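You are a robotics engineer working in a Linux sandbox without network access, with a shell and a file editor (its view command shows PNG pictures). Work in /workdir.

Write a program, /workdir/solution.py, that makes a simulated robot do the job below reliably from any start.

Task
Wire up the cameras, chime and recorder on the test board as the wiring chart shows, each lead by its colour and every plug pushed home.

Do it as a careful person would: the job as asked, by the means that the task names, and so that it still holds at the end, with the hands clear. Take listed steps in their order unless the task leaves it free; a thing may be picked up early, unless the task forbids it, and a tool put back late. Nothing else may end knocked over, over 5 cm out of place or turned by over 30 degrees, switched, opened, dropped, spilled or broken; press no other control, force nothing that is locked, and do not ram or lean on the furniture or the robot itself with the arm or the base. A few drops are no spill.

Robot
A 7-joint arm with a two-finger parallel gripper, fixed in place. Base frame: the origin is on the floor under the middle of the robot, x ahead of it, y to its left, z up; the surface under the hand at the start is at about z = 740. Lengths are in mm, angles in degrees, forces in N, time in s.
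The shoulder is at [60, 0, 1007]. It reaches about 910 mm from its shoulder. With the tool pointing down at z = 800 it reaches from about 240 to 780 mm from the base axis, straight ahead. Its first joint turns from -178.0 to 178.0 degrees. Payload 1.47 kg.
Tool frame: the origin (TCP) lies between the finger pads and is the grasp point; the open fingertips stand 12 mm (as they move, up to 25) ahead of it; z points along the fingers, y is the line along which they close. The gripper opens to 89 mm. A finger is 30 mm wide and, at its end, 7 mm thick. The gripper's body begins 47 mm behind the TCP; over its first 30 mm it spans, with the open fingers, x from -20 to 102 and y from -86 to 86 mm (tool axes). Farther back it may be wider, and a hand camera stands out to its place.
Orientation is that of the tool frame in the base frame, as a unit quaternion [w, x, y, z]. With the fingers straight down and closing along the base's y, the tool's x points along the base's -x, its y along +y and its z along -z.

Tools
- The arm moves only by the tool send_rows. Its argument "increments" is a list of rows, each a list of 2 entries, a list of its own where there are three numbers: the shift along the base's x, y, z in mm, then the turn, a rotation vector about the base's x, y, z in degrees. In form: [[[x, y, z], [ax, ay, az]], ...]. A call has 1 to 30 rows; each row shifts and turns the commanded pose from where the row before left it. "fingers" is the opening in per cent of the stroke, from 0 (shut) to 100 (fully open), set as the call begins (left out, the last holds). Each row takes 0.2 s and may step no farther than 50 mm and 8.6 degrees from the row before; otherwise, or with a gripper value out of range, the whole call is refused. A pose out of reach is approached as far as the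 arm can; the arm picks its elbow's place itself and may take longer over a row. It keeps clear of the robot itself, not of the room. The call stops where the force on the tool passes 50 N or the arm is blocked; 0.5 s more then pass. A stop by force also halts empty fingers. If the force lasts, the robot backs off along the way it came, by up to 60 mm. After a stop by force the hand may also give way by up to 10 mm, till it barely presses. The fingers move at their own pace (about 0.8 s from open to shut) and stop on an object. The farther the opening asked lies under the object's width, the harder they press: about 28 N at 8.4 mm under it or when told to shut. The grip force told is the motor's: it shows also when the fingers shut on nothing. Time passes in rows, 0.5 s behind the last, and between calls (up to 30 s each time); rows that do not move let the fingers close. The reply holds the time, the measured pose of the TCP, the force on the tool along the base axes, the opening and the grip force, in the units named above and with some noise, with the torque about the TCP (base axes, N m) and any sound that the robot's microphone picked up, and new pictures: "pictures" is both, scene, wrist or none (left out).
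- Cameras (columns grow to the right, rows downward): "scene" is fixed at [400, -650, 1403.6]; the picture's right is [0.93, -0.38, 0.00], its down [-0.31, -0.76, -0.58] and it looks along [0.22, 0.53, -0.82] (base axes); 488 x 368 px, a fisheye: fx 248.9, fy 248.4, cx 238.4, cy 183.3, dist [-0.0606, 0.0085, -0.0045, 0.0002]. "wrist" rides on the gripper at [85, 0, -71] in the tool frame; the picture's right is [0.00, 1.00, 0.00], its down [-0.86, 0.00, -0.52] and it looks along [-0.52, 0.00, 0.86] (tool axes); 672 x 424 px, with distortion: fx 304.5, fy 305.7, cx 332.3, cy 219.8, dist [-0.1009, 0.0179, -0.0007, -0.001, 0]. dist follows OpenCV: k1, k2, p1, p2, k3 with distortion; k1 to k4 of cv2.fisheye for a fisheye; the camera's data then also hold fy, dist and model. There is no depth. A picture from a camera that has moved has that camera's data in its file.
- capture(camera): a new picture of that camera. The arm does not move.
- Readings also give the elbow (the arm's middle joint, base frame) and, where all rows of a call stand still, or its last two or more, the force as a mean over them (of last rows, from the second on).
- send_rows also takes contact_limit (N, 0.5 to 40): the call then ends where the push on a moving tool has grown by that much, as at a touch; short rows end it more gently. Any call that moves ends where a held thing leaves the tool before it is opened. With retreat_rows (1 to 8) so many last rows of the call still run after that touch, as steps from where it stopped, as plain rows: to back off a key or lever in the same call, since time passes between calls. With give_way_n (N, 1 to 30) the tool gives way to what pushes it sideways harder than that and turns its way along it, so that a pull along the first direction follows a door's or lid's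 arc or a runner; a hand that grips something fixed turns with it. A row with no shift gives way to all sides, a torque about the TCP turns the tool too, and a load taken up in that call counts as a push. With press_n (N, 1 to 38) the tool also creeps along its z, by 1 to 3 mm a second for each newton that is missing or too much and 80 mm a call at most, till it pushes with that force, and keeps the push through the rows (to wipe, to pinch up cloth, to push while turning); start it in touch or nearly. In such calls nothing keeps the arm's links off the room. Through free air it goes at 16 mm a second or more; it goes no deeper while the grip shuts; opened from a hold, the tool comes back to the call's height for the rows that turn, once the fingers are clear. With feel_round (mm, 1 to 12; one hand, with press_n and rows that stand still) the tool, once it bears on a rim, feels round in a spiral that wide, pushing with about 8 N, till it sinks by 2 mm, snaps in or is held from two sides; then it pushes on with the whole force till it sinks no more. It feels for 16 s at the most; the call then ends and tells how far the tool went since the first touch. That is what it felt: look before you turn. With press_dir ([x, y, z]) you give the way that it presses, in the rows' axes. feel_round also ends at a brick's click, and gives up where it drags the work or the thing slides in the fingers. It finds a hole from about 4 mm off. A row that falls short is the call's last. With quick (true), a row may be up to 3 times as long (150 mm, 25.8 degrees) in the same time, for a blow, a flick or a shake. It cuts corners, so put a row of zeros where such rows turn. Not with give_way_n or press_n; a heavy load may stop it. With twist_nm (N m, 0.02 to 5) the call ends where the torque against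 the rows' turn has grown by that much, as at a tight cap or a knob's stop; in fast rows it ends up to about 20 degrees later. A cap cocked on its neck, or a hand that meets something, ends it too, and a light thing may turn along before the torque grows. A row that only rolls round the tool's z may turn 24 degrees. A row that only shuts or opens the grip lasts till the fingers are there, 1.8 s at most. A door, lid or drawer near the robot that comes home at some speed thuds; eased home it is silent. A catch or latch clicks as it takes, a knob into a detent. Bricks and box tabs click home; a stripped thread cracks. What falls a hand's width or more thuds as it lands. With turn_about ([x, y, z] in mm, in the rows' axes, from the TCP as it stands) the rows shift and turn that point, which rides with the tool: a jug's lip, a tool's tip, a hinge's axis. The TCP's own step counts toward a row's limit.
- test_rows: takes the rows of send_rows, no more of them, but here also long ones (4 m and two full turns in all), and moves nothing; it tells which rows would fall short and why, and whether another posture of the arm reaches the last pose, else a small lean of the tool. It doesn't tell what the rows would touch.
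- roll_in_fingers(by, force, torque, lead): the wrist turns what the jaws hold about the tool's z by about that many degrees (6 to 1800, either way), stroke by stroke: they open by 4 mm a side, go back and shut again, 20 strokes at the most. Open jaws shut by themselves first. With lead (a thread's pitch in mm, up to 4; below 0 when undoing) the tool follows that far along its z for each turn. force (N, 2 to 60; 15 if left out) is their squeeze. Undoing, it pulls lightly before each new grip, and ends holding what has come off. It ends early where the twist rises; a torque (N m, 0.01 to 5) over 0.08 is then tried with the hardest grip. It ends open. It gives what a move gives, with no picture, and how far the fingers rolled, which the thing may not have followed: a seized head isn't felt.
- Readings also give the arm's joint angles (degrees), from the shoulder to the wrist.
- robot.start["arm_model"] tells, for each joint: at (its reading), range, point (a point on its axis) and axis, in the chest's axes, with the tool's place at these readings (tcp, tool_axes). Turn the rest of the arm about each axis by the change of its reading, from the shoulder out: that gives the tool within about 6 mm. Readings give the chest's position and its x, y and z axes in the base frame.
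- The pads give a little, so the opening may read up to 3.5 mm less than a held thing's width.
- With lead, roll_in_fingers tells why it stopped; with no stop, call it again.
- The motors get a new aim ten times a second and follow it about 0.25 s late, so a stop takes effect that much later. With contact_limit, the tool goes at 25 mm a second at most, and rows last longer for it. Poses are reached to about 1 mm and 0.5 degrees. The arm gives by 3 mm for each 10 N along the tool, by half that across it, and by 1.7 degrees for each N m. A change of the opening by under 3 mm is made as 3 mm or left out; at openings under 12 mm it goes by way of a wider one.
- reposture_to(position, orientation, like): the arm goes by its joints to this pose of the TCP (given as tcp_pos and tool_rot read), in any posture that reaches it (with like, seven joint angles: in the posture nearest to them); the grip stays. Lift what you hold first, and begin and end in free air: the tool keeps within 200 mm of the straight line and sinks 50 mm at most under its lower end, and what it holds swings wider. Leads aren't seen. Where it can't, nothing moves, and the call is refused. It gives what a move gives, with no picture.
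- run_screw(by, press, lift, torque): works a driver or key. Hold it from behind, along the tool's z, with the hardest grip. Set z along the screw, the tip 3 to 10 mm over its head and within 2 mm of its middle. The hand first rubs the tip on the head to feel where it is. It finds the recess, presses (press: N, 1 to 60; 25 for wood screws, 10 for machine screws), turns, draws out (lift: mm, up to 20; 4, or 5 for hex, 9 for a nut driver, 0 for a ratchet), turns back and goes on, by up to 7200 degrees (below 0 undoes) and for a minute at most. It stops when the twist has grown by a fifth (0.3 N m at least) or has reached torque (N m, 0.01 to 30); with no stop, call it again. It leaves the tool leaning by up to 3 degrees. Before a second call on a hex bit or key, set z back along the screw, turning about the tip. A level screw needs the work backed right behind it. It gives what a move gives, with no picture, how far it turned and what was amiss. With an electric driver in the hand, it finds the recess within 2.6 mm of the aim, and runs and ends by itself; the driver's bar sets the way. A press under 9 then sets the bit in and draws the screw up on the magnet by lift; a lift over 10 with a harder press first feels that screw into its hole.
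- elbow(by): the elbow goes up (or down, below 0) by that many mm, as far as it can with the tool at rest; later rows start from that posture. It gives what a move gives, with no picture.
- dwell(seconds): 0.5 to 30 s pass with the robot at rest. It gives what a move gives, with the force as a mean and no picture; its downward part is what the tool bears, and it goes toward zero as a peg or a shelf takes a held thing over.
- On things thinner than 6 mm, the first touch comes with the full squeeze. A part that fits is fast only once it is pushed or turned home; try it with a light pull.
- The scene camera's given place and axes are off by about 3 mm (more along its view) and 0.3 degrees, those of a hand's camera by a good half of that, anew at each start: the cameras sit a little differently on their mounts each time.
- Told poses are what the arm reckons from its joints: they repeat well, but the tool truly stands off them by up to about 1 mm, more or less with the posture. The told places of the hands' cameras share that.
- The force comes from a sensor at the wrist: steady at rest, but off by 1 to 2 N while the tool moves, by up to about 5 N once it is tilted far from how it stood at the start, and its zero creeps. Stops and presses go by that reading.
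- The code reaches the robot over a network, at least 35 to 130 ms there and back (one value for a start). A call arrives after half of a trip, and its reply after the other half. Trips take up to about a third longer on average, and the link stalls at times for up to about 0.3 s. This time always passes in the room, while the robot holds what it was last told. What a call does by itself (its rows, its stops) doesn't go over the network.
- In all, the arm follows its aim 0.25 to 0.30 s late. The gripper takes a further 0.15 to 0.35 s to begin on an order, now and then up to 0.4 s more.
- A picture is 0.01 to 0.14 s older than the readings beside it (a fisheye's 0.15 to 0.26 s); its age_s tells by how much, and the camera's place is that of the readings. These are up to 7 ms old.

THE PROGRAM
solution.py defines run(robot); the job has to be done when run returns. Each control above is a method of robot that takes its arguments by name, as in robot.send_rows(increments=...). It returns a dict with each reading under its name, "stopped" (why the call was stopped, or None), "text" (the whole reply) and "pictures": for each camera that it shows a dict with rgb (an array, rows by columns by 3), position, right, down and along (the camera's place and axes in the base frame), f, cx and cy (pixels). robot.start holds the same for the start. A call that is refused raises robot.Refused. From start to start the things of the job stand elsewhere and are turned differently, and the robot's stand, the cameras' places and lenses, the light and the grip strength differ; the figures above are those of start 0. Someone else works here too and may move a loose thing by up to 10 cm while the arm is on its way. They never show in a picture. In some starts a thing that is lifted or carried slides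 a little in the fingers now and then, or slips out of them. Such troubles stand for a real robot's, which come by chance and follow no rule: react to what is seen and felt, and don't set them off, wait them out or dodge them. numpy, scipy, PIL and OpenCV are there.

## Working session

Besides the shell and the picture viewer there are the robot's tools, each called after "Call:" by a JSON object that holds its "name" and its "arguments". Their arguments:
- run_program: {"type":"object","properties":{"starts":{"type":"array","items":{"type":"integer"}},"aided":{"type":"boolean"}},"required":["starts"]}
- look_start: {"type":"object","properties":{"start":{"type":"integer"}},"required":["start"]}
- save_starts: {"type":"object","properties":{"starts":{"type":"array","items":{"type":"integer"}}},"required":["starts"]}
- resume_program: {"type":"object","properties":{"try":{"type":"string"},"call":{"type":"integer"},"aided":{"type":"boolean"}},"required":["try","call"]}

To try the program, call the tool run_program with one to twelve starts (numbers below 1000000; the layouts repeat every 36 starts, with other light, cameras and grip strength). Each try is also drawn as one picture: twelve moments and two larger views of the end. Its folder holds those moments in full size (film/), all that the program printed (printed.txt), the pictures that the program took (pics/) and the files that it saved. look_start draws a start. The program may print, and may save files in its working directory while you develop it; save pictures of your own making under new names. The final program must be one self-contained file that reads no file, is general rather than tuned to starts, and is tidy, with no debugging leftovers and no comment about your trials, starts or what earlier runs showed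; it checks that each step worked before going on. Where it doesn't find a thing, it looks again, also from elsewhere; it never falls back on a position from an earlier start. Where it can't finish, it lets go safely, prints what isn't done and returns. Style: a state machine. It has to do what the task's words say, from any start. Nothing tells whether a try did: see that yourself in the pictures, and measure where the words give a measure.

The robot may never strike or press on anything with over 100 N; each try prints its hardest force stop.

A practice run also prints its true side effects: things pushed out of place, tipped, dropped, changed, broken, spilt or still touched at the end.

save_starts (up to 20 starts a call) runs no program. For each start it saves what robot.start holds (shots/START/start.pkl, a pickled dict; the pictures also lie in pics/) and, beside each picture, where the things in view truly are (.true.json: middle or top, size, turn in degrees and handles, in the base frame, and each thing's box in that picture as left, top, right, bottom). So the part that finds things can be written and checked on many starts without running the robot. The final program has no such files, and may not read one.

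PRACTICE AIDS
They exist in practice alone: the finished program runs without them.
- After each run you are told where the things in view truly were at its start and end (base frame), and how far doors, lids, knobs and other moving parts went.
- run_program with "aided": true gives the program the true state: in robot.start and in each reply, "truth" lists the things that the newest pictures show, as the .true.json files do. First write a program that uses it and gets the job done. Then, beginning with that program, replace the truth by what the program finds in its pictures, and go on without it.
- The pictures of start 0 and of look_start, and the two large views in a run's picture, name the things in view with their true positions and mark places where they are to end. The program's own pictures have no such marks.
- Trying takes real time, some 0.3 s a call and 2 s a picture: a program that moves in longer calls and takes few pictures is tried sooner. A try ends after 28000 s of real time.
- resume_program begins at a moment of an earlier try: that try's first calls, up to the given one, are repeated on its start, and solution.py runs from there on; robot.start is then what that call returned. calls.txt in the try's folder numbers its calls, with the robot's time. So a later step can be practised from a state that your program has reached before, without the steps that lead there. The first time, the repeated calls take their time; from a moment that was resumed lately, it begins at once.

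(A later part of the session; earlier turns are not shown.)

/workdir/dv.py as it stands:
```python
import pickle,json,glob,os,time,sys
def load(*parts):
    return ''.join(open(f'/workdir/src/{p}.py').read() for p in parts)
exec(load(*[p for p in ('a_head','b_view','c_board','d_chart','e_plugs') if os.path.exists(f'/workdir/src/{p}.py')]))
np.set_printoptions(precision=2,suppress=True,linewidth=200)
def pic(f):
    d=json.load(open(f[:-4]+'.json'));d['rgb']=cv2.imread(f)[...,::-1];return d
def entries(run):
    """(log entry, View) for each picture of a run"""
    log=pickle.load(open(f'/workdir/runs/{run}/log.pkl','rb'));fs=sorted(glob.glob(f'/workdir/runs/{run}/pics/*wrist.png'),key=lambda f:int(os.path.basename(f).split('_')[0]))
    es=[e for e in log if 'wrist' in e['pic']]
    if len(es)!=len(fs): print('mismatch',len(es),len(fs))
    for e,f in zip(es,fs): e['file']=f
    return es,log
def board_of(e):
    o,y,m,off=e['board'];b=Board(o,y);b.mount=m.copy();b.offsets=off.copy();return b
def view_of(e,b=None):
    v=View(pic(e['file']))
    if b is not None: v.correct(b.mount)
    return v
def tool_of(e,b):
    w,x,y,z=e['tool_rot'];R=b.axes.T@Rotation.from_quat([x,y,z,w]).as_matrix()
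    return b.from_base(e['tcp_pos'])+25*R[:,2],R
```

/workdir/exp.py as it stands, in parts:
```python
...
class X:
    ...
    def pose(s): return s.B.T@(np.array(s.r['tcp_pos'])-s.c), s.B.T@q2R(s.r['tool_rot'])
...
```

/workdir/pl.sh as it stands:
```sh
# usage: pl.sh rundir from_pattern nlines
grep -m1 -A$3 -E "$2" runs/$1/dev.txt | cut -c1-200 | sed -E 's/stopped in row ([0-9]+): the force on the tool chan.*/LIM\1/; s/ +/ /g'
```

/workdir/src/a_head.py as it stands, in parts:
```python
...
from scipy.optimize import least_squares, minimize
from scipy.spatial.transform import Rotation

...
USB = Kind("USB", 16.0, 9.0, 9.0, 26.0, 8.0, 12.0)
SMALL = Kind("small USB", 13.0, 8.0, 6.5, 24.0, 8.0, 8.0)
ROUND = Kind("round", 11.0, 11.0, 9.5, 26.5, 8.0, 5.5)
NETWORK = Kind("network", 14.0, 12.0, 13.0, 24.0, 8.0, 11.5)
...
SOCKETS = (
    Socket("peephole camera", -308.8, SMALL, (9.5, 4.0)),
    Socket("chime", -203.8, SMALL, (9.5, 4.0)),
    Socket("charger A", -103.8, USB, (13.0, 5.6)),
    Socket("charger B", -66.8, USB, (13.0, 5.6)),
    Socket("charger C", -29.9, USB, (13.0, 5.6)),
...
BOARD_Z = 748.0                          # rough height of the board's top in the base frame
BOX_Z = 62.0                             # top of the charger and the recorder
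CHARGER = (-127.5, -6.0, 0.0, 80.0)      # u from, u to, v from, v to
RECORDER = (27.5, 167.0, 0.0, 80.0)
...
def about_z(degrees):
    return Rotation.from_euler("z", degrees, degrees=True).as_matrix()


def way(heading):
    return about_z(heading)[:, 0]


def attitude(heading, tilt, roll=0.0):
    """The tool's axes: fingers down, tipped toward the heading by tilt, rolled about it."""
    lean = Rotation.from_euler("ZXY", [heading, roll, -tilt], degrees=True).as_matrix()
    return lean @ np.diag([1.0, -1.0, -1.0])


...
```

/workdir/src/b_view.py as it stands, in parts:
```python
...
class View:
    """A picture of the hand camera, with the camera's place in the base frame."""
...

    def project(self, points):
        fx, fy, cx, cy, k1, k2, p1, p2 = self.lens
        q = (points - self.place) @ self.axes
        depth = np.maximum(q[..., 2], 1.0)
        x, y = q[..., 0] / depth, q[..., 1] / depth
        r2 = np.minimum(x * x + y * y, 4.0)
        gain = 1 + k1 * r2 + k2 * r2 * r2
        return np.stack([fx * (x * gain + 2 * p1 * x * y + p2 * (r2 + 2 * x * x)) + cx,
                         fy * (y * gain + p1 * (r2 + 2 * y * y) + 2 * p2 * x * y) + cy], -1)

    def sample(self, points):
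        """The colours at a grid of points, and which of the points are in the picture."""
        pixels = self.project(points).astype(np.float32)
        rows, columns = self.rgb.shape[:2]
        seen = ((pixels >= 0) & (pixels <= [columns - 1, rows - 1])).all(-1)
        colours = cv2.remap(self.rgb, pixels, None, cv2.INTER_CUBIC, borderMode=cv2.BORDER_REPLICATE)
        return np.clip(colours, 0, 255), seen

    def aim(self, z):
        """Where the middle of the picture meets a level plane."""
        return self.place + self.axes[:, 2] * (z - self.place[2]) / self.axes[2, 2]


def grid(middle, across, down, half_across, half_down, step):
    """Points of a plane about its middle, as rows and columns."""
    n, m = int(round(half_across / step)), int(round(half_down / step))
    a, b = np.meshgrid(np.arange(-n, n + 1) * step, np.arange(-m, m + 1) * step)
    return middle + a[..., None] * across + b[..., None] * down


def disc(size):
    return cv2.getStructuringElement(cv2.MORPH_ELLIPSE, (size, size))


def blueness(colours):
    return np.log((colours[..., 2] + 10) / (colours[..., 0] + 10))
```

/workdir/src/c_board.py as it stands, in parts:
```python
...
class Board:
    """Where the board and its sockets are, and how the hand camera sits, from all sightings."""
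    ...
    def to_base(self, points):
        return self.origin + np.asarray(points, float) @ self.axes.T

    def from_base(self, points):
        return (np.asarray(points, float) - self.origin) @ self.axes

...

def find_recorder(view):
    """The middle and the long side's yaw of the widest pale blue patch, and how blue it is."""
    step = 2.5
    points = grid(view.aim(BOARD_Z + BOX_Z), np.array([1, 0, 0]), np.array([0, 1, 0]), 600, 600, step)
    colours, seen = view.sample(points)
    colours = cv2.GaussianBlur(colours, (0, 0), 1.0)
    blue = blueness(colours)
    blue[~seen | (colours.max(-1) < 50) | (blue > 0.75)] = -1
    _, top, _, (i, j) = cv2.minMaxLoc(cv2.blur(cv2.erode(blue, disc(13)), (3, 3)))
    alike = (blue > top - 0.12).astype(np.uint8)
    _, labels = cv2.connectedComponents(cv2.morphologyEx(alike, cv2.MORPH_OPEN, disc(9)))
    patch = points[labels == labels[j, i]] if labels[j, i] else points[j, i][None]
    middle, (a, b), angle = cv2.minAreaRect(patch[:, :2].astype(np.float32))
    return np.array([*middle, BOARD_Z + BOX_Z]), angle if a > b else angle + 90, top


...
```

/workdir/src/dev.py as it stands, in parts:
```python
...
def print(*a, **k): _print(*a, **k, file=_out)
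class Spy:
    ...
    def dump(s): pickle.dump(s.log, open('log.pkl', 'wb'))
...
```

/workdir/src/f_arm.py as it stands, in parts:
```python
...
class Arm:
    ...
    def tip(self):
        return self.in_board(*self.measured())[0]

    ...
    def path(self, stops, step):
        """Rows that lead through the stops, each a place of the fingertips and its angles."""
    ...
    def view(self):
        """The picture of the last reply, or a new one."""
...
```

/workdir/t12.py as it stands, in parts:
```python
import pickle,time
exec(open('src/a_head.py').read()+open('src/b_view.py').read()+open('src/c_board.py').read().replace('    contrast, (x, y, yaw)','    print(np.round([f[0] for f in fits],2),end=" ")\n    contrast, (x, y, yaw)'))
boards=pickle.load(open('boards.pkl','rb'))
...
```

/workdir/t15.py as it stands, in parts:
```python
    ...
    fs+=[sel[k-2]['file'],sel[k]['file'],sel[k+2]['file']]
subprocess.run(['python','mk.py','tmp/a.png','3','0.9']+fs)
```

```bash
cd /workdir && python - <<'E'
import pickle,numpy as np
for run in ('013_start3','012_start6','013_start1','013_start20'):
    log=pickle.load(open(f'runs/{run}/log.pkl','rb'))
    J=[(e['n'],np.round(e['joint angles']).astype(int).tolist()) for e in log if 'joint angles' in e]
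    print(run,J[:6],J[20:26:2]);A=np.array([j for _,j in J[4:]]);print(A.min(0),A.max(0))
E
```

```text
013_start3 [(0, [-88, -52, 48, 112, 38, 105, 139]), (1, [-12, -24, 38, 118, 20, 50, -11]), (2, [21, -12, 5, 131, 57, 49, -154]), (3, [21, 11, 9, 114, 15, 60, -113]), (4, [48, 30, -2, 112, 2, 26, 0]), (5, [48, 31, -2, 112, 2, 25, 0])] [(20, [61, 27, 7, 101, -18, 58, 123]), (22, [25, 28, -5, 103, -12, 45, 74]), (24, [-8, 28, 46, 112, -10, 50, -93])]
[ -16  -15   -8   64  -28   25 -123] [ 62  55  46 134  14  68 123]
012_start6 [(0, [72, -57, -41, 120, -35, 106, -144]), (1, [49, -19, -16, 119, -10, 49, 10]), (2, [101, -40, -71, 133, 2, 35, -120]), (3, [81, 39, -42, 110, 46, 35, -34]), (4, [80, 40, -41, 110, 47, 34, -34]), (5, [80, 40, -42, 108, 45, 36, -33])] [(20, [77, 27, -43, 113, 9, 45, 76]), (22, [6, 41, 6, 78, 6, 68, -127]), (24, [38, 22, 19, 112, 7, 45, -83])]
[   3  -21  -58   48  -22   24 -134] [101  69  19 136  48  74 101]
013_start1 [(0, [86, -18, 0, 118, 0, 79, -94]), (1, [45, -22, 0, 123, -4, 49, 7]), (2, [96, -31, -49, 144, 16, 21, -113]), (3, [95, 9, -56, 121, 27, 58, -110]), (4, [105, 46, -54, 108, 54, 40, -21]), (5, [104, 47, -52, 108, 55, 39, -22])] [(20, [111, 45, -47, 88, 23, 66, 106]), (22, [78, 34, -54, 111, 21, 46, 61]), (24, [49, 19, -4, 115, 18, 48, -102])]
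[  15  -13 -119   43   -7   30 -125] [161  66  14 130  58  70 106]
013_start20 [(0, [78, 8, 0, 87, 0, 85, -101]), (1, [37, -29, -2, 128, -5, 50, 8]), (2, [78, -56, -56, 149, -10, 41, -112]), (3, [96, -20, -72, 133, -6, 58, -105]), (4, [88, 23, -43, 134, 42, 22, -33]), (5, [87, 23, -41, 134, 43, 21, -34])] [(20, [90, 10, -24, 128, -10, 48, 119]), (22, [50, 21, -41, 120, 6, 37, 53]), (24, [21, 7, 6, 131, 15, 47, -118])]
[   8  -47  -53   86  -43   21 -150] [110  45  22 155  50  65 119]
```

```bash
cd /workdir && sh pl.sh 013_start32 "^#6 " 12 | cut -c1-110; python - <<'E'
import pickle,numpy as np
for run in ('013_start32','013_start4','013_start16'):
    log=pickle.load(open(f'runs/{run}/log.pkl','rb'));last=None;out=[]
    for e in log:
        for t in e.get('truth') or []:
            if t['name']=='test board':
                cur=(tuple(np.round(t['centre'],0).astype(int).tolist()),t.get('yaw'))
                if cur!=last: out.append((e['n'],cur));last=cur
    print(run,out[:14])
print({t['name'] for e in log for t in e.get('truth') or []})
for t in log[2]['truth']:
    if 'chart' in t['name'] or 'stand' in t['name']: print(str(t)[:300])
E
```

```text
#6 t17 F[-49.3, -25.4, 17.2] A[89.7, 11.9, -0.4] w28.1 f[0, 0, 0] j[100, 21, 34, 7]
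#7 t20 F[-51.0, -6.6, 17.1] A[89.7, 11.2, -0.5] w28.1 f[0, -3, 2] j[94, 21, 38, 7] row 9: LIM; the commanded p
face 7.4241747576468935
#8 t21 F[-49.1, -40.7, 67.8] A[89.8, 13.1, 0.2] w28.1 f[0, 0, 0] j[105, 17, 36, 9]
#9 t23 F[234.0, -38.5, 12.9] A[90.0, 12.5, 0.2] w28.1 f[0, 0, 0] j[109, 30, 30, -30]
#10 t25 F[233.9, -39.0, 4.7] A[90.1, 12.3, 0.1] w28.1 f[0, 0, 1] j[109, 30, 29, -30] row 6: LIM; the commanded
#11 t26 F[232.4, -25.5, 16.8] A[90.1, 11.8, 0.2] w28.1 f[0, 0, 0] j[105, 29, 33, -28]
#12 t28 F[232.4, -13.7, 17.0] A[90.1, 11.7, 0.4] w28.1 f[0, 0, 1] j[102, 28, 34, -28] row 7: LIM; the commande
face 0.256122962084234
#13 t30 F[232.0, -49.0, 68.0] A[90.0, 12.4, -0.3] w28.1 f[0, 0, 0] j[111, 23, 35, -25]
#14 t33 F[-204.3, -39.7, 13.6] A[90.0, 12.2, -0.3] w28.1 f[0, 0, 1] j[82, 16, 42, 25]
#15 t35 F[-204.5, -39.0, 4.8] A[90.0, 12.2, -0.3] w28.1 f[0, 0, 1] j[81, 16, 41, 25] row 6: LIM; the commanded
#16 t36 F[-204.1, -25.3, 17.7] A[89.9, 12.0, 0.1] w28.1 f[0, 0, 0] j[77, 16, 44, 24]
013_start32 [(0, ((373, 492, 799), -46.0)), (7, ((377, 497, 799), -47.0)), (12, ((381, 497, 799), -46.0)), (115, ((384, 498, 799), -45.0))]
013_start4 [(0, ((545, 360, 799), -45.0)), (7, ((563, 381, 799), -47.0)), (12, ((569, 383, 799), -45.0))]
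013_start16 [(0, ((436, 483, 799), -47.0)), (7, ((447, 494, 799), -47.0)), (12, ((456, 496, 799), -45.0))]
{'black small usb plug', 'black lead', 'red round plug', 'yellow lead', 'white lead', 'white small usb plug', 'yellow network plug', 'white usb plug', 'light switch rocker', 'blue network plug', 'test board', 'black usb plug', 'blue lead', 'shipping box leaflet', 'red usb plug', 'red lead'}
```

```bash
cd /workdir && cat > t18.py <<'E'
from dv import *
KIND={'small usb':SMALL,'usb':USB,'round':ROUND,'network':NETWORK}
def plugs_of(e,b):
    out=[]
    for t in e.get('truth') or []:
        if t['name'].endswith('plug'):
            w=t['name'].split();q=b.from_base(t['centre'])
            out.append((w[0],KIND[' '.join(w[1:-1])],q,(t['yaw']+90-b.yaw-90)%180+90 if t.get('yaw') is not None else None,t.get('tilt')))
    return out
RUNS=[os.path.basename(d) for d in sorted(glob.glob('runs/01[023]_*')) if not d.endswith('start10')]
if __name__=='__main__':
  S={}
  for run in RUNS:
    es,log=entries(run)
    for e in es:
        if not e.get('lead') or e['gripper_width']<20: continue
        b=board_of(e);v=view_of(e,b);cam=b.from_base(v.place)
        if cam[2]<140 or cam[2]>200: continue
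        for col,k,q,h,_ in plugs_of(e,b):
            if q[2]>15 or np.linalg.norm((q-cam)[:2])>50: continue
            top=np.array([q[0],q[1],k.height])
            c,seen=v.sample(b.to_base(grid(top,way(h),way(h+90),8,3,1)))
            if not seen.all(): continue
            w,s2=v.sample(b.to_base(grid(top,way(h),way(h+90),35,30,2)))
            w=np.median(w[s2],0);c=np.median(c.reshape(-1,3),0)
            S.setdefault(col,[]).append([*w,*c,*np.log((c+10)/(w+10))])
  for col,A in S.items():
    A=np.array(A);d=A[:,6:];F=np.c_[A[:,:6],d,d[:,0]-d[:,1],d[:,2]-d[:,1],d[:,2]-d[:,0]]
    print(col,len(A),' wood rgb, plug rgb, dlog rgb, r-g, b-g, b-r');print(np.percentile(F,[0,10,50,90,100],axis=0))
E
python t18.py
```

```text
red 39  wood rgb, plug rgb, dlog rgb, r-g, b-g, b-r
[[122.98 101.19  75.96 124.    27.87  27.29  -0.04  -1.15  -0.95   0.47   0.15  -0.93]
 [132.54 111.49  84.81 148.71  39.24  39.28  -0.02  -1.1   -0.89   0.59   0.2   -0.88]
 [174.86 147.26 119.97 182.02  55.05  56.61   0.07  -0.95  -0.74   1.     0.23  -0.78]
 [205.92 176.3  139.16 224.27  95.58 104.21   0.14  -0.47  -0.19   1.09   0.28  -0.32]
 [235.25 198.92 157.22 242.09 118.13 118.02   0.18  -0.39  -0.15   1.11   0.29  -0.24]]
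black 42  wood rgb, plug rgb, dlog rgb, r-g, b-g, b-r
[[ 49.17  39.09  30.74  10.95   9.57  10.36  -1.04  -0.92  -0.69  -0.2    0.23   0.34]
 [ 99.6   82.53  61.05  38.71  39.41  42.45  -0.85  -0.69  -0.36  -0.18   0.31   0.47]
 [133.49 111.59  89.03  54.77  57.    64.24  -0.79  -0.63  -0.3   -0.16   0.32   0.49]
 [161.94 142.13 113.76  71.3   72.92  84.5   -0.71  -0.55  -0.22  -0.16   0.34   0.51]
 [209.78 172.04 129.93 100.71  92.94  97.95  -0.65  -0.53  -0.2   -0.11   0.35   0.53]]
white 62  wood rgb, plug rgb, dlog rgb, r-g, b-g, b-r
[[ 88.23  73.39  54.84 126.61 125.84 127.74   0.17   0.3    0.53  -0.17   0.2    0.34]
 [101.36  84.82  68.08 150.4  150.28 153.55   0.27   0.42   0.64  -0.16   0.22   0.36]
 [129.55 109.94  86.7  186.51 189.15 197.78   0.34   0.49   0.74  -0.15   0.26   0.41]
 [164.99 141.52 113.63 232.32 233.   234.14   0.37   0.52   0.79  -0.14   0.27   0.43]
 [208.96 172.18 131.38 254.89 243.85 241.67   0.44   0.59   0.86  -0.13   0.29   0.46]]
blue 54  wood rgb, plug rgb, dlog rgb, r-g, b-g, b-r
[[ 89.2   86.85  66.77  47.6   73.38 136.47  -0.97  -0.43   0.29  -0.57   0.49   0.79]
 [131.02 110.2   89.63  56.31  85.58 164.91  -0.92  -0.37   0.34  -0.54   0.58   0.98]
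 [176.84 152.35 126.    83.95 116.46 206.06  -0.67  -0.23   0.45  -0.46   0.69   1.16]
 [208.36 186.34 154.49 104.73 150.5  238.64  -0.55  -0.16   0.55  -0.39   0.81   1.34]
 [233.45 199.2  166.66 137.11 167.39 254.95  -0.39   0.05   0.92  -0.29   0.87   1.39]]
yellow 36  wood rgb, plug rgb, dlog rgb, r-g, b-g, b-r
[[127.15 106.91  72.63 165.25 141.99  51.28   0.1    0.14  -0.43  -0.07  -0.65  -0.68]
 [146.82 123.29  93.28 189.38 167.91  67.08   0.15   0.18  -0.37  -0.05  -0.57  -0.57]
 [177.75 151.33 119.98 219.69 193.17  89.47   0.21   0.22  -0.25  -0.02  -0.49  -0.47]
 [216.76 190.45 145.35 254.87 232.46 125.35   0.25   0.27  -0.09  -0.01  -0.3   -0.27]
 [228.42 196.47 153.28 255.   246.2  154.64   0.3    0.33   0.03   0.03  -0.15  -0.09]]
```

```bash
cd /workdir && python - <<'E'
s=open('src/b_view.py').read()
old=s[s.index("    def project(self"):s.index("    def aim(self")]
new='''    def slopes(self, points):
        q = (points - self.place) @ self.axes
        depth = np.maximum(q[..., 2], 1.0)
        return q[..., 0] / depth, q[..., 1] / depth

    def project(self, points):
        fx, fy, cx, cy, k1, k2, p1, p2 = self.lens
        x, y = self.slopes(points)
        r2 = np.minimum(x * x + y * y, 4.0)
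        gain = 1 + k1 * r2 + k2 * r2 * r2
        return np.stack([fx * (x * gain + 2 * p1 * x * y + p2 * (r2 + 2 * x * x)) + cx,
                         fy * (y * gain + p1 * (r2 + 2 * y * y) + 2 * p2 * x * y) + cy], -1)

    def sample(self, points):
        """The colours at a grid of points, and which of them are in view, clear of the fingers."""
        pixels = self.project(points).astype(np.float32)
        rows, columns = self.rgb.shape[:2]
        x, y = self.slopes(points)
        fingers = (y > 0.08) & (np.abs(x) < np.maximum(0.24, 1.2 * y)) | (y > 0.62)
        seen = ((pixels >= 0) & (pixels <= [columns - 1, rows - 1])).all(-1) & ~fingers
        colours = cv2.remap(self.rgb, pixels, None, cv2.INTER_CUBIC, borderMode=cv2.BORDER_REPLICATE)
        return np.clip(colours, 0, 255), seen

'''
s=s.replace(old,new)
s=s.replace('''def blueness(colours):''','''def ramp(values, low, high):
    return np.clip((values - low) / (high - low), 0.0, 1.0)


def blueness(colours):''')
open('src/b_view.py','w').write(s)
E
cat > src/e_plugs.py <<'E'
# ---------------------------------------------------------------- the leads

Plug = namedtuple("Plug", "kind middle heading score")      # middle: of its body, as (u, v)


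def outline(kind, step):
    """Points about a plug's body as (along, across), how far each is of the lead's colour, and
    how much each counts: the bare nose, which mirrors whatever is near, does not count."""
    plan = grid(np.zeros(2), np.array([1, 0]), np.array([0, 1]), 28, kind.width / 2 + 5, step)
    along, across = plan[..., 0], np.abs(plan[..., 1])
    half = kind.body / 2
    body = np.maximum(np.abs(along) - half, across - kind.width / 2)
    tail = np.maximum(along, across - np.where(along > -half - kind.boot, 3.0, 2.0))
    nose = (along > half + 1) & (along < half + kind.nose + 1) & (across < kind.nose_width / 2 + 1)
    return plan, ramp(np.minimum(body, tail), 0.7, -0.7), (~nose).astype(float)


def agreement(model, weight, correlate):
    """The weighted correlation of a model with a likeness; a faint likeness scores low."""
    weight = weight / weight.sum()
    model = model - (model * weight).sum()
    spread = np.maximum(correlate(weight, 2) - correlate(weight, 1) ** 2, 0) + 0.1 ** 2
    return correlate(model * weight, 1) / np.sqrt(spread * (model ** 2 * weight).sum())


class Scan:
    """A picture laid flat on a level plane before the sockets, as likeness to each lead's colour."""

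    STEP = 0.5

    def __init__(self, view, board, z):
        self.points = grid(np.array([0.0, -119.0, z]), np.array([1, 0, 0]), np.array([0, 1, 0]), 416, 120, self.STEP)
        colours, self.seen = view.sample(board.to_base(self.points))
        if self.seen.any():
            colours[~self.seen] = np.median(colours[self.seen], axis=0)
        wood = cv2.medianBlur(colours[::4, ::4].astype(np.uint8), 25)
        wood = cv2.resize(wood, self.seen.shape[::-1]).astype(np.float32)
        red, green, blue = np.moveaxis(np.log((colours + 10) / (wood + 10)), -1, 0)
        grey = np.minimum(ramp(blue - red, 0.05, 0.3), ramp(blue - red, 0.9, 0.65))
        self.likeness = {
            "red": ramp(red - green, 0.1, 0.6),
            "yellow": ramp(green - blue, 0.03, 0.35),
            "blue": ramp(blue - red, 0.45, 0.9),
            "white": np.minimum(grey, ramp(red, -0.2, 0.0)),
            "black": np.minimum(grey, ramp(green, -0.1, -0.5)),
        }
        for likeness in self.likeness.values():
            likeness[~self.seen] = 0

    def read(self, image, places):
        cells = ((places - self.points[0, 0, :2]) / self.STEP).astype(np.float32)
        return cv2.remap(image.astype(np.float32, copy=False), cells, None, cv2.INTER_LINEAR)

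    def fit(self, colour, kind, middle, heading):
        """The plug of this colour and kind that best fits near a guess."""
        plan, model, weight = outline(kind, self.STEP)

        def score(pose):
            found = self.read(self.likeness[colour], pose[:2] + plan @ about_z(pose[2])[:2, :2].T)
            return agreement(model, weight, lambda kernel, power: (kernel * found ** power).sum())

        guess = np.append(middle, heading)
        best = minimize(lambda pose: -score(pose), guess, method="Nelder-Mead", options={
            "initial_simplex": guess + np.vstack([np.zeros(3), np.diag([2, 2, 5])]), "xatol": 0.1, "fatol": 1e-3})
        return Plug(kind, best.x[:2], best.x[2], -best.fun)

    def plugs(self, colour, kinds):
        """The plugs of a lead that are in view, the clearest first."""
        step, headings = 1.5, np.arange(0, 360, 10)
        places = self.points[::3, ::3, :2]
        likeness = cv2.blur(self.likeness[colour], (3, 3))[::3, ::3]
        plan, model, weight = outline(SMALL, self.STEP)
        square = grid(np.zeros(2), np.array([1, 0]), np.array([0, 1]), 32, 32, step)
        scores = []
        for heading in headings:
            cells = ((square @ about_z(heading)[:2, :2] - plan[0, 0]) / self.STEP).astype(np.float32)
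            turned = (cv2.remap(part, cells, None, cv2.INTER_LINEAR) for part in (model, weight))
            scores.append(agreement(*turned, lambda kernel, power: cv2.filter2D(
                likeness ** power, -1, kernel, borderType=cv2.BORDER_CONSTANT)))
        best, found = np.max(scores, axis=0), []
        for _ in range(4):
            _, top, _, (i, j) = cv2.minMaxLoc(best)
            if top < 0.45:
                break
            heading = headings[np.argmax([score[j, i] for score in scores])]
            found.append(max((self.fit(colour, kind, places[j, i], heading + turn) for kind in kinds for turn in (0, 180)),
                             key=lambda plug: plug.score))
            best[np.linalg.norm(places - places[j, i], axis=-1) < 14] = 0
        return sorted(found, key=lambda plug: -plug.score)


E
cat > t19.py <<'E'
from t18 import *
KINDS={'red':(USB,ROUND),'black':(USB,SMALL),'white':(USB,SMALL),'blue':(NETWORK,),'yellow':(NETWORK,)}
def check(e,cols,b=None):
    b=b or board_of(e);v=view_of(e,b);cam=b.from_base(v.place);S=Scan(v,b,5);T=plugs_of(e,b);out=[]
    for col in cols:
        P=S.plugs(col,KINDS[col]);used=set()
        for c,k,q,h,_ in T:
            if c!=col or q[2]>15: continue
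            m=q[:2]+way(h)[:2]*((k.boot-k.nose)/2)
            pl,_,_=outline(k,2);vis=S.read(S.seen,m+pl@about_z(h)[:2,:2].T).mean()
            near=[i for i,p in enumerate(P) if np.linalg.norm(p.middle-m)<10]
            used|=set(near)
            if near:
                p=P[near[0]];d=about_z(-h)[:2,:2]@(p.middle-m)
                out.append((col,k.name,'hit',p.score,p.kind is k,*d,(p.heading-h+180)%360-180,np.linalg.norm(m-cam[:2]),vis,e['file']))
            elif vis>0.97: out.append((col,k.name,'miss',0,0,0,0,0,np.linalg.norm(m-cam[:2]),vis,e['file']))
        for i,p in enumerate(P):
            if i not in used: out.append((col,p.kind.name,'false',p.score,0,*p.middle,p.heading,0,0,e['file']))
    return out
def summ(R,title):
    print(title)
    for key in sorted({r[:2] for r in R}):
        H=np.array([r[3:8] for r in R if r[:3]==key+('hit',)],float)
        if len(H): print(' ',key,len(H),'score',np.percentile(H[:,0],[0,10,50]),'kind',H[:,1].mean().round(2),'along',np.percentile(H[:,2],[0,50,100]),'lat',np.abs(H[:,3]).max().round(1),'head',np.abs(H[:,4]).max().round(1),'miss',sum(r[:3]==key+('miss',) for r in R))
def job(run):
    es,log=entries(run);A=[];B=[]
    for i,e in enumerate(es):
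        if e['gripper_width']<20 or 'board' not in e: continue
        b=board_of(e);tip,Rr=tool_of(e,b)
        if e.get('lead') and 50<tip[2]<65: A+=check(e,[e['lead'][0].split()[0]])
        if tip[2]>320 and e['n']>10 and not e.get('lead'): B+=check(e,list(KINDS),board_of(es[i+8]))
    return A,B
if __name__=='__main__':
    from multiprocessing import Pool
    O=Pool(2).map(job,sys.argv[1:] or RUNS);A=sum([o[0] for o in O],[]);B=sum([o[1] for o in O],[])
    pickle.dump((A,B),open('tmp/t19.pkl','wb'))
    summ([r for r in A if r[2]!='false' and r[8]<20],'hover near');summ([r for r in A if r[2]!='false' and r[8]>=20 and r[9]>.97],'hover far');summ([r for r in B if r[2]!='false' and r[9]>.97],'overview')
    for r in sorted([r for r in A+B if r[2]=='false'],key=lambda r:-r[3])[:12]: print(r[:2],np.round(r[3:8],2),r[-1][13:])
E
export OMP_NUM_THREADS=1 OPENBLAS_NUM_THREADS=1; time python t19.py
```

```text
hover near
  ('black', 'USB') 11 score [0.94 0.95 0.96] kind 1.0 along [-1.05 -0.18  1.62] lat 1.4 head 0.9 miss 0
  ('black', 'small USB') 11 score [0.9  0.93 0.94] kind 1.0 along [-0.94  0.09  1.28] lat 1.1 head 1.0 miss 0
  ('blue', 'network') 22 score [0.95 0.96 0.96] kind 1.0 along [-0.71  0.26  1.08] lat 1.2 head 0.8 miss 0
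  ('red', 'USB') 11 score [0.92 0.97 0.97] kind 1.0 along [-1.11  0.3   1.15] lat 1.0 head 0.7 miss 0
  ('red', 'round') 11 score [0.96 0.97 0.97] kind 1.0 along [-0.6   0.2   1.65] lat 1.4 head 0.6 miss 0
  ('white', 'USB') 11 score [0.95 0.95 0.95] kind 1.0 along [-1.34 -0.24  0.53] lat 1.1 head 0.7 miss 0
  ('white', 'small USB') 11 score [0.95 0.95 0.95] kind 1.0 along [-0.87 -0.18  1.19] lat 1.3 head 0.6 miss 0
  ('yellow', 'network') 22 score [0.71 0.89 0.93] kind 1.0 along [-3.15 -0.2   0.95] lat 1.4 head 0.9 miss 0
hover far
  ('black', 'small USB') 11 score [0.93 0.95 0.95] kind 1.0 along [-0.76 -0.29  1.06] lat 1.4 head 1.6 miss 0
  ('blue', 'network') 11 score [0.81 0.81 0.81] kind 1.0 along [-0.36  0.29  1.26] lat 2.5 head 2.7 miss 0
  ('red', 'round') 11 score [0.96 0.96 0.97] kind 1.0 along [-0.92  0.22  1.57] lat 2.1 head 0.7 miss 0
  ('white', 'small USB') 22 score [0.8  0.85 0.93] kind 1.0 along [-1.25 -0.37  0.84] lat 1.8 head 1.2 miss 0
  ('yellow', 'network') 11 score [0.75 0.87 0.89] kind 1.0 along [-2.26 -0.09  0.59] lat 2.2 head 2.2 miss 0
overview
  ('black', 'USB') 8 score [0.83 0.84 0.86] kind 0.0 along [-0.93  1.41  2.55] lat 2.4 head 179.6 miss 0
  ('black', 'small USB') 8 score [0.69 0.73 0.76] kind 1.0 along [2.68 3.15 5.29] lat 2.3 head 6.6 miss 0
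  ('blue', 'network') 16 score [0.9  0.93 0.95] kind 1.0 along [-2.28 -1.12 -0.43] lat 1.7 head 0.6 miss 0
  ('white', 'USB') 8 score [0.95 0.95 0.96] kind 1.0 along [1.85 2.85 4.14] lat 2.6 head 1.6 miss 0
  ('white', 'small USB') 8 score [0.84 0.87 0.91] kind 0.88 along [1.04 1.88 2.95] lat 4.6 head 6.1 miss 0
  ('yellow', 'network') 10 score [0.84 0.85 0.86] kind 1.0 along [-3.59 -2.45 -1.96] lat 1.6 head 1.5 miss 0
('white', 'small USB') [   0.75    0.   -378.83 -215.84  184.78] /013_start4/pics/026_wrist.png
('white', 'small USB') [   0.74    0.   -379.51 -217.75  187.06] /013_start16/pics/025_wrist.png
('white', 'small USB') [   0.74    0.   -377.56 -215.68  186.93] /013_start32/pics/025_wrist.png
('white', 'small USB') [   0.73    0.   -380.05 -217.22  185.36] /013_start7/pics/026_wrist.png
('white', 'small USB') [   0.73    0.    188.74 -216.14  175.78] /013_start20/pics/025_wrist.png
('yellow', 'network') [  0.72   0.   173.23 -97.91 179.41] /013_start16/pics/155_wrist.png
('white', 'small USB') [   0.72    0.    184.21 -177.18   -0.28] /013_start32/pics/025_wrist.png
('blue', 'network') [  0.72   0.   268.28  -6.5   55.03] /013_start4/pics/163_wrist.png
('white', 'small USB') [   0.71    0.    190.06 -216.4   171.86] /013_start16/pics/025_wrist.png
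('red', 'round') [  0.71   0.   -16.94 -11.57  94.54] /012_start13/pics/057_wrist.png
('red', 'round') [  0.71   0.   -17.04 -11.59  94.58] /013_start20/pics/052_wrist.png
('red', 'round') [  0.7    0.   -17.4  -11.6   95.81] /012_start6/pics/057_wrist.png
real	1m47.246s
user	3m15.318s
sys	0m3.171s
```

```bash
cd /workdir && cat > t20.py <<'E'
from t19 import *
A,B=pickle.load(open('tmp/t19.pkl','rb'))
W=sorted([r for r in A if r[2]=='hit' and r[9]>.97],key=lambda r:r[3])[:12]
ims=[]
for r in W:
    run=r[-1].split('/')[3];es,_=entries(run);e=[e for e in es if e['file']==r[-1]][0];b=board_of(e);v=view_of(e,b);S=Scan(v,b,5)
    p=min(S.plugs(r[0],KINDS[r[0]]),key=lambda p:abs(p.score-r[3]))
    g=grid(np.append(p.middle,5),way(p.heading+90),-way(p.heading),22,40,.25)
    c,_=v.sample(b.to_base(g));L=S.read(S.likeness[r[0]],g[...,:2])
    im=np.hstack([c[...,::-1],np.dstack([L*255]*3)]).astype(np.uint8).copy()
    cv2.rectangle(im,(int(88-p.kind.width*2),int(160-p.kind.body*2)),(int(88+p.kind.width*2),int(160+p.kind.body*2)),(0,255,0),1)
    cv2.putText(im,f'{run[9:]} {r[3]:.2f} {r[5]:.1f} d{r[8]:.0f}',(2,14),0,.5,(0,0,255),1);ims.append(im)
cv2.imwrite('tmp/a.png',np.vstack([np.hstack(ims[i:i+4]) for i in range(0,12,4)]))
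E
python t20.py
```

```text
(no output)
```

View /workdir/tmp/a.png

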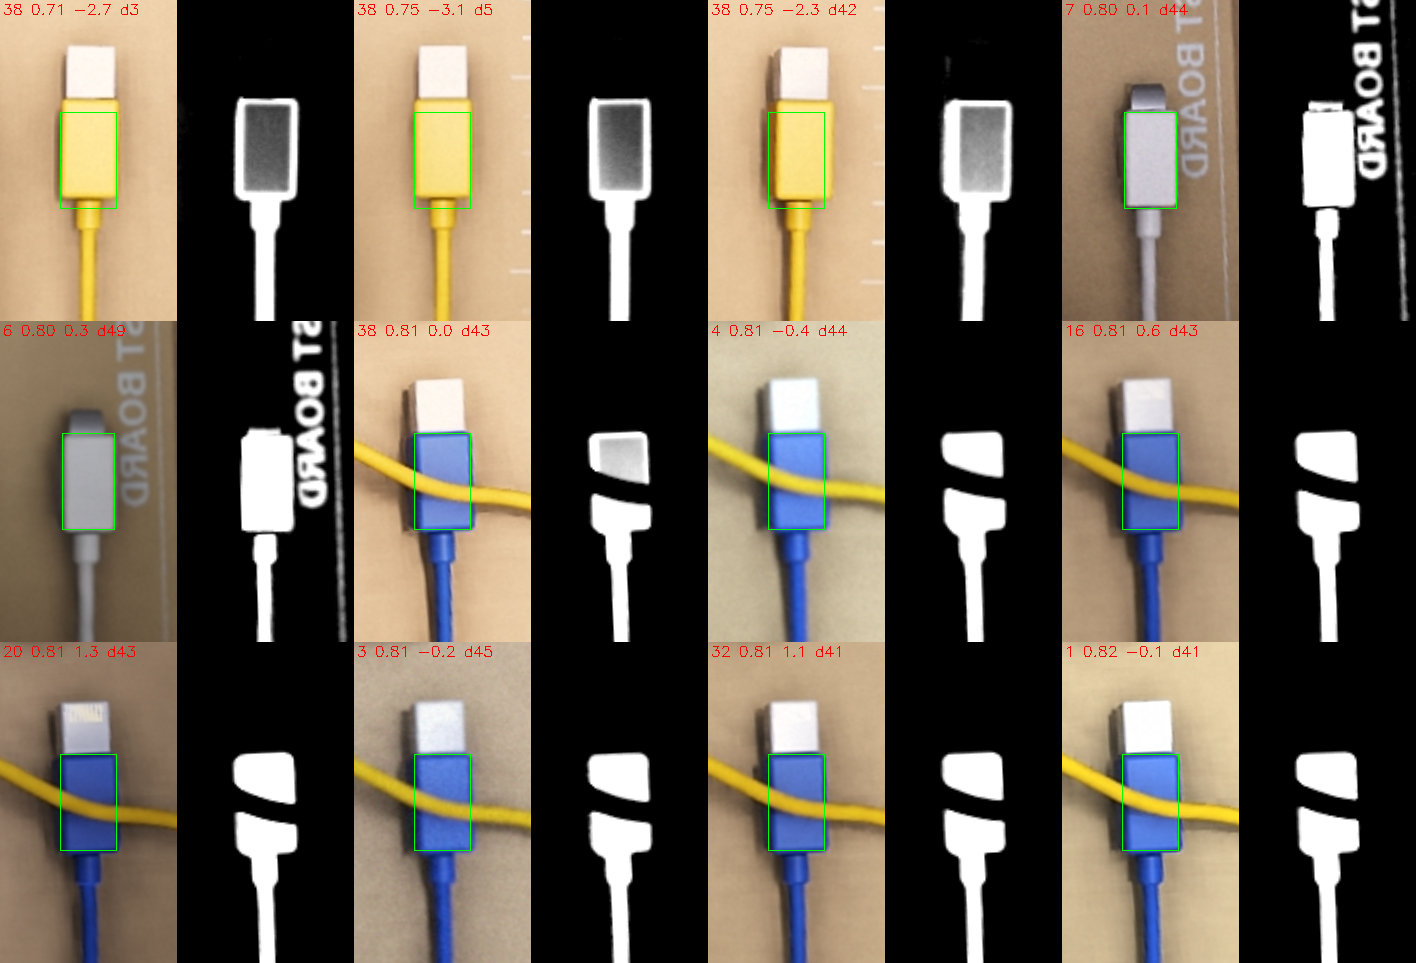

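```bash
cd /workdir && python - <<'E'
s=open('src/e_plugs.py').read()
s=s.replace('''    how much each counts: the bare nose, which mirrors whatever is near, does not count."""''','''    how much each counts: the body's top may glare, and the bare nose mirrors whatever is near."""''')
s=s.replace("np.array([0, 1]), 28, kind.width / 2 + 5","np.array([0, 1]), 33, kind.width / 2 + 5")
s=s.replace("(~nose).astype(float)","~nose * np.where(body < -1.5, 0.3, 1.0)")
s=s.replace("ramp(green - blue, 0.03, 0.35)","ramp(green - blue, 0.03, 0.27)").replace("32, 32, step","36, 36, step")
open('src/e_plugs.py','w').write(s)
E
cat > t21.py <<'E'
from t18 import *
ims=[]
for run in ('013_start1','013_start3','013_start4','013_start10','013_start16','012_start6'):
    es,log=entries(run);e=es[2]
    try: b=board_of(es[12])
    except: continue
    v=view_of(e,b)
    up=np.array([0,np.sin(np.radians(16)),np.cos(np.radians(16))])
    c,s=v.sample(b.to_base(grid(np.array([0,113,100])+130*up,np.array([1,0,0]),-up,300,170,1)))
    ims.append(c[...,::-1].astype(np.uint8))
cv2.imwrite('tmp/a.png',np.vstack([np.hstack(ims[i:i+2]) for i in (0,2)]))
E
python t21.py; export OMP_NUM_THREADS=1 OPENBLAS_NUM_THREADS=1; python t19.py
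```

```text
hover near
  ('black', 'USB') 11 score [0.91 0.93 0.94] kind 1.0 along [-1.09 -0.22  1.59] lat 1.4 head 0.8 miss 0
  ('black', 'small USB') 11 score [0.85 0.91 0.92] kind 1.0 along [-0.94  0.09  1.21] lat 1.1 head 0.9 miss 0
  ('blue', 'network') 22 score [0.93 0.94 0.95] kind 1.0 along [-0.7   0.26  1.08] lat 1.2 head 0.7 miss 0
  ('red', 'USB') 11 score [0.93 0.96 0.96] kind 1.0 along [-1.1   0.23  1.13] lat 1.0 head 0.3 miss 0
  ('red', 'round') 11 score [0.96 0.96 0.96] kind 1.0 along [-0.6   0.21  1.64] lat 1.5 head 0.6 miss 0
  ('white', 'USB') 11 score [0.93 0.93 0.93] kind 1.0 along [-1.36 -0.23  0.76] lat 1.1 head 0.7 miss 0
  ('white', 'small USB') 11 score [0.93 0.93 0.94] kind 1.0 along [-0.86 -0.19  1.22] lat 1.4 head 0.8 miss 0
  ('yellow', 'network') 22 score [0.82 0.85 0.91] kind 1.0 along [-1.16 -0.1   1.01] lat 1.2 head 0.8 miss 0
hover far
  ('black', 'small USB') 11 score [0.9  0.92 0.93] kind 1.0 along [-0.76 -0.29  1.  ] lat 1.4 head 1.7 miss 0
  ('blue', 'network') 11 score [0.85 0.85 0.86] kind 1.0 along [-0.37  0.27  1.22] lat 2.5 head 2.5 miss 0
  ('red', 'round') 11 score [0.95 0.95 0.96] kind 1.0 along [-0.92  0.19  1.58] lat 2.0 head 0.7 miss 0
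  ('white', 'small USB') 22 score [0.75 0.81 0.91] kind 1.0 along [-1.29 -0.53  0.77] lat 1.9 head 0.9 miss 0
  ('yellow', 'network') 11 score [0.8  0.84 0.85] kind 1.0 along [-0.44  0.11  0.63] lat 2.3 head 2.1 miss 0
overview
  ('black', 'USB') 8 score [0.72 0.73 0.76] kind 0.0 along [-1.05  1.36  2.74] lat 2.4 head 179.5 miss 0
  ('black', 'small USB') 8 score [0.6  0.63 0.66] kind 1.0 along [-4.15  3.42  5.5 ] lat 3.6 head 172.4 miss 0
  ('blue', 'network') 16 score [0.85 0.89 0.93] kind 1.0 along [-2.29 -1.1  -0.44] lat 1.7 head 0.7 miss 0
  ('white', 'USB') 8 score [0.92 0.92 0.94] kind 1.0 along [1.81 2.84 4.14] lat 2.6 head 1.6 miss 0
  ('white', 'small USB') 8 score [0.79 0.81 0.87] kind 0.88 along [1.04 1.86 2.92] lat 4.6 head 5.6 miss 0
  ('yellow', 'network') 10 score [0.78 0.79 0.8 ] kind 1.0 along [-3.54 -2.34 -1.82] lat 1.2 head 0.9 miss 0
('white', 'small USB') [  0.7    0.   -52.95 -11.35  71.22] /012_start6/pics/141_wrist.png
('white', 'small USB') [   0.69    0.   -377.99 -215.75  186.24] /013_start32/pics/025_wrist.png
('white', 'small USB') [   0.69    0.   -380.44 -217.77  186.28] /013_start16/pics/025_wrist.png
('white', 'small USB') [  0.69   0.   -54.37 -11.39  71.56] /013_start32/pics/120_wrist.png
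('white', 'small USB') [   0.69    0.   -379.35 -216.    184.78] /013_start4/pics/026_wrist.png
('white', 'small USB') [  0.69   0.   -52.95 -11.77  69.91] /013_start20/pics/117_wrist.png
('white', 'small USB') [  0.69   0.   -53.02 -11.76  70.12] /013_start20/pics/117_wrist.png
('white', 'small USB') [  0.68   0.   -56.12 -13.    71.17] /012_start16/pics/136_wrist.png
('white', 'small USB') [  0.68   0.   -56.1  -12.93  71.17] /012_start16/pics/136_wrist.png
('yellow', 'network') [  0.68   0.   247.17 -10.37  95.55] /012_start13/pics/212_wrist.png
('yellow', 'network') [   0.68    0.    289.06 -102.87  310.66] /013_start38/pics/155_wrist.png
('white', 'small USB') [   0.68    0.    188.73 -215.88  175.34] /013_start20/pics/025_wrist.png
```

View /workdir/tmp/a.png

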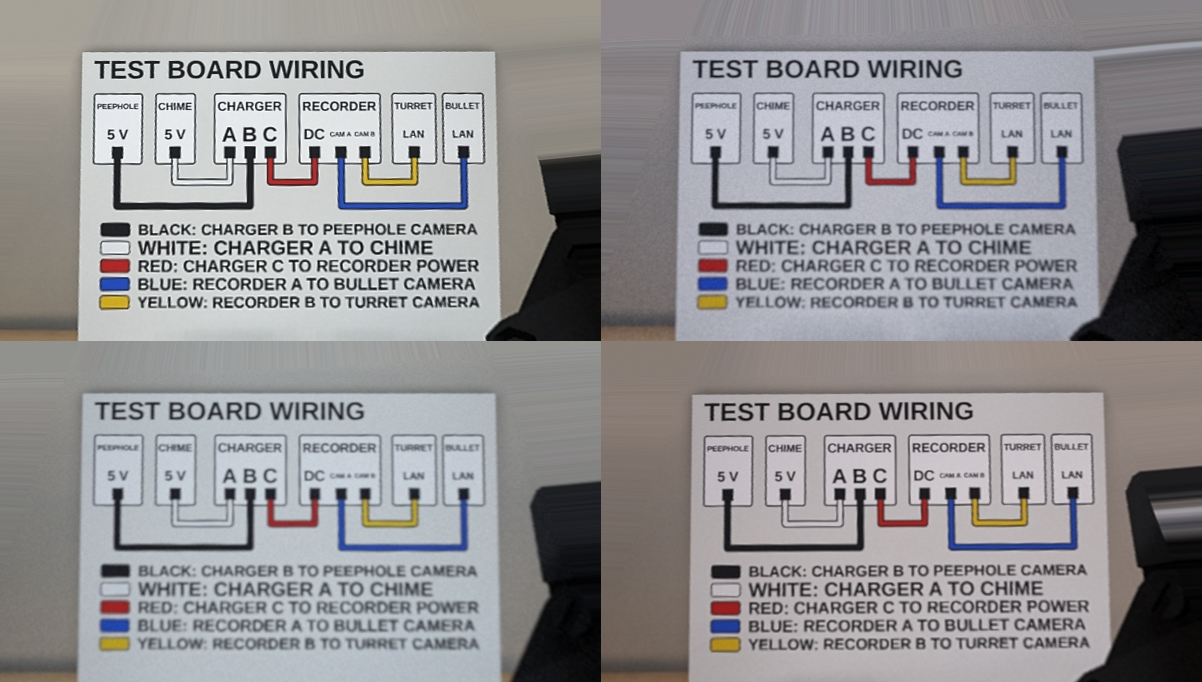

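```bash
cd /workdir && cat > src/d_chart.py <<'E'
# ---------------------------------------------------------------- the chart

CHART_LEAN = 16.0
CHART_MIDDLE = np.array([0.0, 151.0, 235.0])     # of its diagram, with the board against its stand
INKS = {"black": (0.15, 0.15, 0.17), "white": (0.8, 0.8, 0.8), "red": (0.78, 0.2, 0.2),
        "blue": (0.2, 0.38, 0.8), "yellow": (0.88, 0.78, 0.3)}      # as shares of the paper's colour


def read_chart(view, board):
    """The colour of the lead for each socket, or None.

    The diagram has a row of black terminals, in the order of the sockets; a line in the lead's
    colour leaves each of them downward.
    """
    down = -np.array([0.0, np.sin(np.radians(CHART_LEAN)), np.cos(np.radians(CHART_LEAN))])
    colours, seen = view.sample(board.to_base(grid(CHART_MIDDLE, np.array([1, 0, 0]), down, 250, 70, 1.0)))
    shares = (colours + 1) / (cv2.blur(cv2.dilate(cv2.blur(colours, (5, 5)), disc(25)), (25, 25)) + 1)
    dark = np.where(seen, 1 - cv2.blur(shares.max(-1), (9, 9)), 0)
    rows = [(row, find_peaks(dark[row], height=0.55, distance=14, width=(6, 20))[0]) for row in range(len(dark) - 25)]
    rows = [(dark[row, columns].sum(), row, columns) for row, columns in rows if len(columns) == len(SOCKETS)]
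    if not rows:
        return None
    _, row, columns = max(rows, key=lambda found: found[0])
    lines = [shares[row + 16:row + 22, column - 1:column + 2].mean((0, 1)) for column in columns]
    wiring = [min(INKS, key=lambda colour: np.linalg.norm(line - INKS[colour])) for line in lines]
    return wiring if all(wiring.count(colour) == 2 for colour in INKS) else None


E
python - <<'E'
s=open('src/a_head.py').read()
s=s.replace("from scipy.spatial.transform","from scipy.signal import find_peaks\nfrom scipy.spatial.transform")
open('src/a_head.py','w').write(s)
s=open('src/c_board.py').read()
i=s.index("def find_recorder")
s=s[:i]+'''def guess_board(view):
    """The best match for the charger's white and the recorder's pale blue top on the wood, as
    (score, origin, yaw)."""
    step, own = 4.0, np.array([20.0, 10.0, BOX_Z])
    u, v = np.moveaxis(grid(own[:2], np.array([1, 0]), np.array([0, 1]), 168, 88, step), -1, 0)
    model = sum(blue * ((u > u0) & (u < u1) & (v > v0) & (v < v1))
                for blue, (u0, u1, v0, v1) in ((1.0, CHARGER), (1.5, RECORDER))).astype(np.float32)
    middle, guesses = view.aim(BOARD_Z + BOX_Z), []
    for yaw in azimuth(middle) - 90 + np.arange(-72, 73, 4):
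        points = grid(middle, way(yaw), way(yaw + 90), 640, 560, step)
        colours, seen = view.sample(points)
        blue = np.clip(blueness(cv2.medianBlur(colours, 3)), -0.5, 0.35)
        blue[~seen | (colours.max(-1) < 60)] = np.median(blue[seen])
        _, score, _, (i, j) = cv2.minMaxLoc(cv2.matchTemplate(blue, model, cv2.TM_CCOEFF_NORMED))
        guesses.append((score, points[j + model.shape[0] // 2, i + model.shape[1] // 2] - about_z(yaw) @ own, yaw))
    return max(guesses, key=lambda guess: guess[0])


def find_board(view):
    """The board's origin and yaw, by the outlines of those two tops, or None."""
    score, origin, yaw = guess_board(view)
    rim, outward = [], []
    for u0, u1, v0, v1 in (RECORDER, CHARGER):
        corners = np.array([[u0, v0], [u1, v0], [u1, v1], [u0, v1], [u0, v0]])
        for a, b in zip(corners, corners[1:]):
            rim.append(np.linspace(a, b, 22)[1:-1])
            outward.append([np.array([b[1] - a[1], a[0] - b[0]]) / np.linalg.norm(b - a)])
    rim, outward = np.array(rim), np.array(outward)

    def steps(pose, gap):
        """How much the colour changes across each of the eight edges."""
        sides = []
        for shift in (-gap, gap):
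            flat = (rim + shift * outward) @ about_z(pose[2])[:2, :2].T + pose[:2]
            sides.append(np.log(view.sample(np.dstack([flat, np.full(flat.shape[:2], BOARD_Z + BOX_Z)]))[0] + 10))
        return np.minimum(np.linalg.norm(sides[0] - sides[1], axis=-1), 0.6).mean(1)

    pose = np.array([origin[0], origin[1], yaw])
    for gap in (5.0, 2.5):
        simplex = pose + np.vstack([np.zeros(3), np.diag([gap, gap, gap / 3])])
        pose = minimize(lambda p: -steps(p, gap).sum(), pose, method="Nelder-Mead",
                        options={"initial_simplex": simplex, "xatol": 0.1, "fatol": 1e-3}).x
    if score < 0.72 or np.sort(steps(pose, 3.0))[2:].mean() < 0.12:
        return None
    return np.array([pose[0], pose[1], BOARD_Z]), pose[2]


'''
open('src/c_board.py','w').write(s)
s=open('src/a_head.py').read()
s=s.replace('''def attitude(''','''def azimuth(point):
    return np.degrees(np.arctan2(point[1], point[0]))


def attitude(''')
open('src/a_head.py','w').write(s)
s=open('src/e_plugs.py').read()
s=s.replace('''"black": np.minimum(grey, ramp(green, -0.1, -0.5)),''','''"black": np.maximum(np.minimum(grey, ramp(green, -0.1, -0.5)), ramp(np.maximum(red, blue), -0.3, -0.7)),''')
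open('src/e_plugs.py','w').write(s)
E
cat > t22.py <<'E'
from t18 import *
boards=pickle.load(open('boards.pkl','rb'))
for d in sorted(glob.glob('runs/01[023]_*')):
    run=os.path.basename(d);s=int(d.split('start')[1]);x,y,yaw=boards[s%36];o=Board([x,y,748],yaw).to_base([0,61,0])
    v=View(pic(d+'/pics/001_wrist.png'));r=find_board(v)
    print(run,round(guess_board(v)[0],2),r and (r[0]-o).round(1),r and round(r[1]-yaw,1),end=' ')
    es,log=entries(run)
    b=board_of(es[12]) if len(es)>12 else Board(o,yaw)
    v=view_of(es[2],b);print([''.join(c[0] if c!='black' else 'k' for c in read_chart(v,Board(b.to_base([0,dv,0]),b.yaw)) or []) for dv in (-30,-15,0,15)])
E
python t22.py; export OMP_NUM_THREADS=1 OPENBLAS_NUM_THREADS=1; python t19.py | grep -E "black|overv|hover"
```

```text
010_start2 0.94 [-4.   1.6  0. ] 0.5 ['', '', '', '']
012_start10 0.84 [-3.4 -4.   0. ] 0.7 hover near
  ('black', 'USB') 11 score [0.95 0.95 0.95] kind 1.0 along [-1.1  -0.27  1.52] lat 1.7 head 1.0 miss 0
  ('black', 'small USB') 11 score [0.96 0.96 0.96] kind 1.0 along [-1.1   0.03  0.95] lat 1.1 head 0.6 miss 0
hover far
  ('black', 'small USB') 11 score [0.89 0.9  0.91] kind 0.18 along [-1.93 -0.97  0.46] lat 2.2 head 0.7 miss 0
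overview
  ('black', 'USB') 8 score [0.9  0.9  0.91] kind 1.0 along [-1.85 -0.89  0.34] lat 2.2 head 0.5 miss 0
  ('black', 'small USB') 8 score [0.91 0.91 0.92] kind 1.0 along [-1.9  -1.32  0.46] lat 2.1 head 0.9 miss 0
('black', 'small USB') [   0.83    0.   -191.41 -134.23  343.69] /013_start3/pics/088_wrist.png
('black', 'small USB') [   0.79    0.   -201.8  -132.62  344.85] /013_start4/pics/087_wrist.png
('black', 'small USB') [   0.79    0.   -201.73 -132.62  344.95] /013_start4/pics/087_wrist.png
('black', 'small USB') [   0.79    0.   -205.85 -130.81  345.14] /013_start38/pics/091_wrist.png
('black', 'small USB') [   0.79    0.   -205.83 -130.78  345.22] /013_start38/pics/091_wrist.png
('black', 'small USB') [   0.78    0.   -204.53 -130.28  346.2 ] /012_start13/pics/094_wrist.png
('black', 'small USB') [   0.78    0.   -204.55 -130.28  346.19] /012_start13/pics/094_wrist.png
('black', 'small USB') [   0.76    0.   -202.21 -131.94  343.94] /013_start1/pics/083_wrist.png
('black', 'small USB') [   0.76    0.   -202.17 -131.99  343.91] /013_start1/pics/083_wrist.png
('black', 'small USB') [   0.75    0.   -269.84  -77.71   -0.06] /013_start38/pics/070_wrist.png
('black', 'small USB') [   0.75    0.   -197.95 -134.3   344.83] /013_start7/pics/087_wrist.png
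('black', 'small USB') [   0.75    0.   -197.93 -134.29  344.86] /013_start7/pics/087_wrist.pngTraceback (most recent call last):
  File "/workdir/t22.py", line 9, in <module>
    v=view_of(es[2],b);print([''.join(c[0] if c!='black' else 'k' for c in read_chart(v,Board(b.to_base([0,dv,0]),b.yaw)) or []) for dv in (-30,-15,0,15)])
              ~~^^^
IndexError: list index out of range
```

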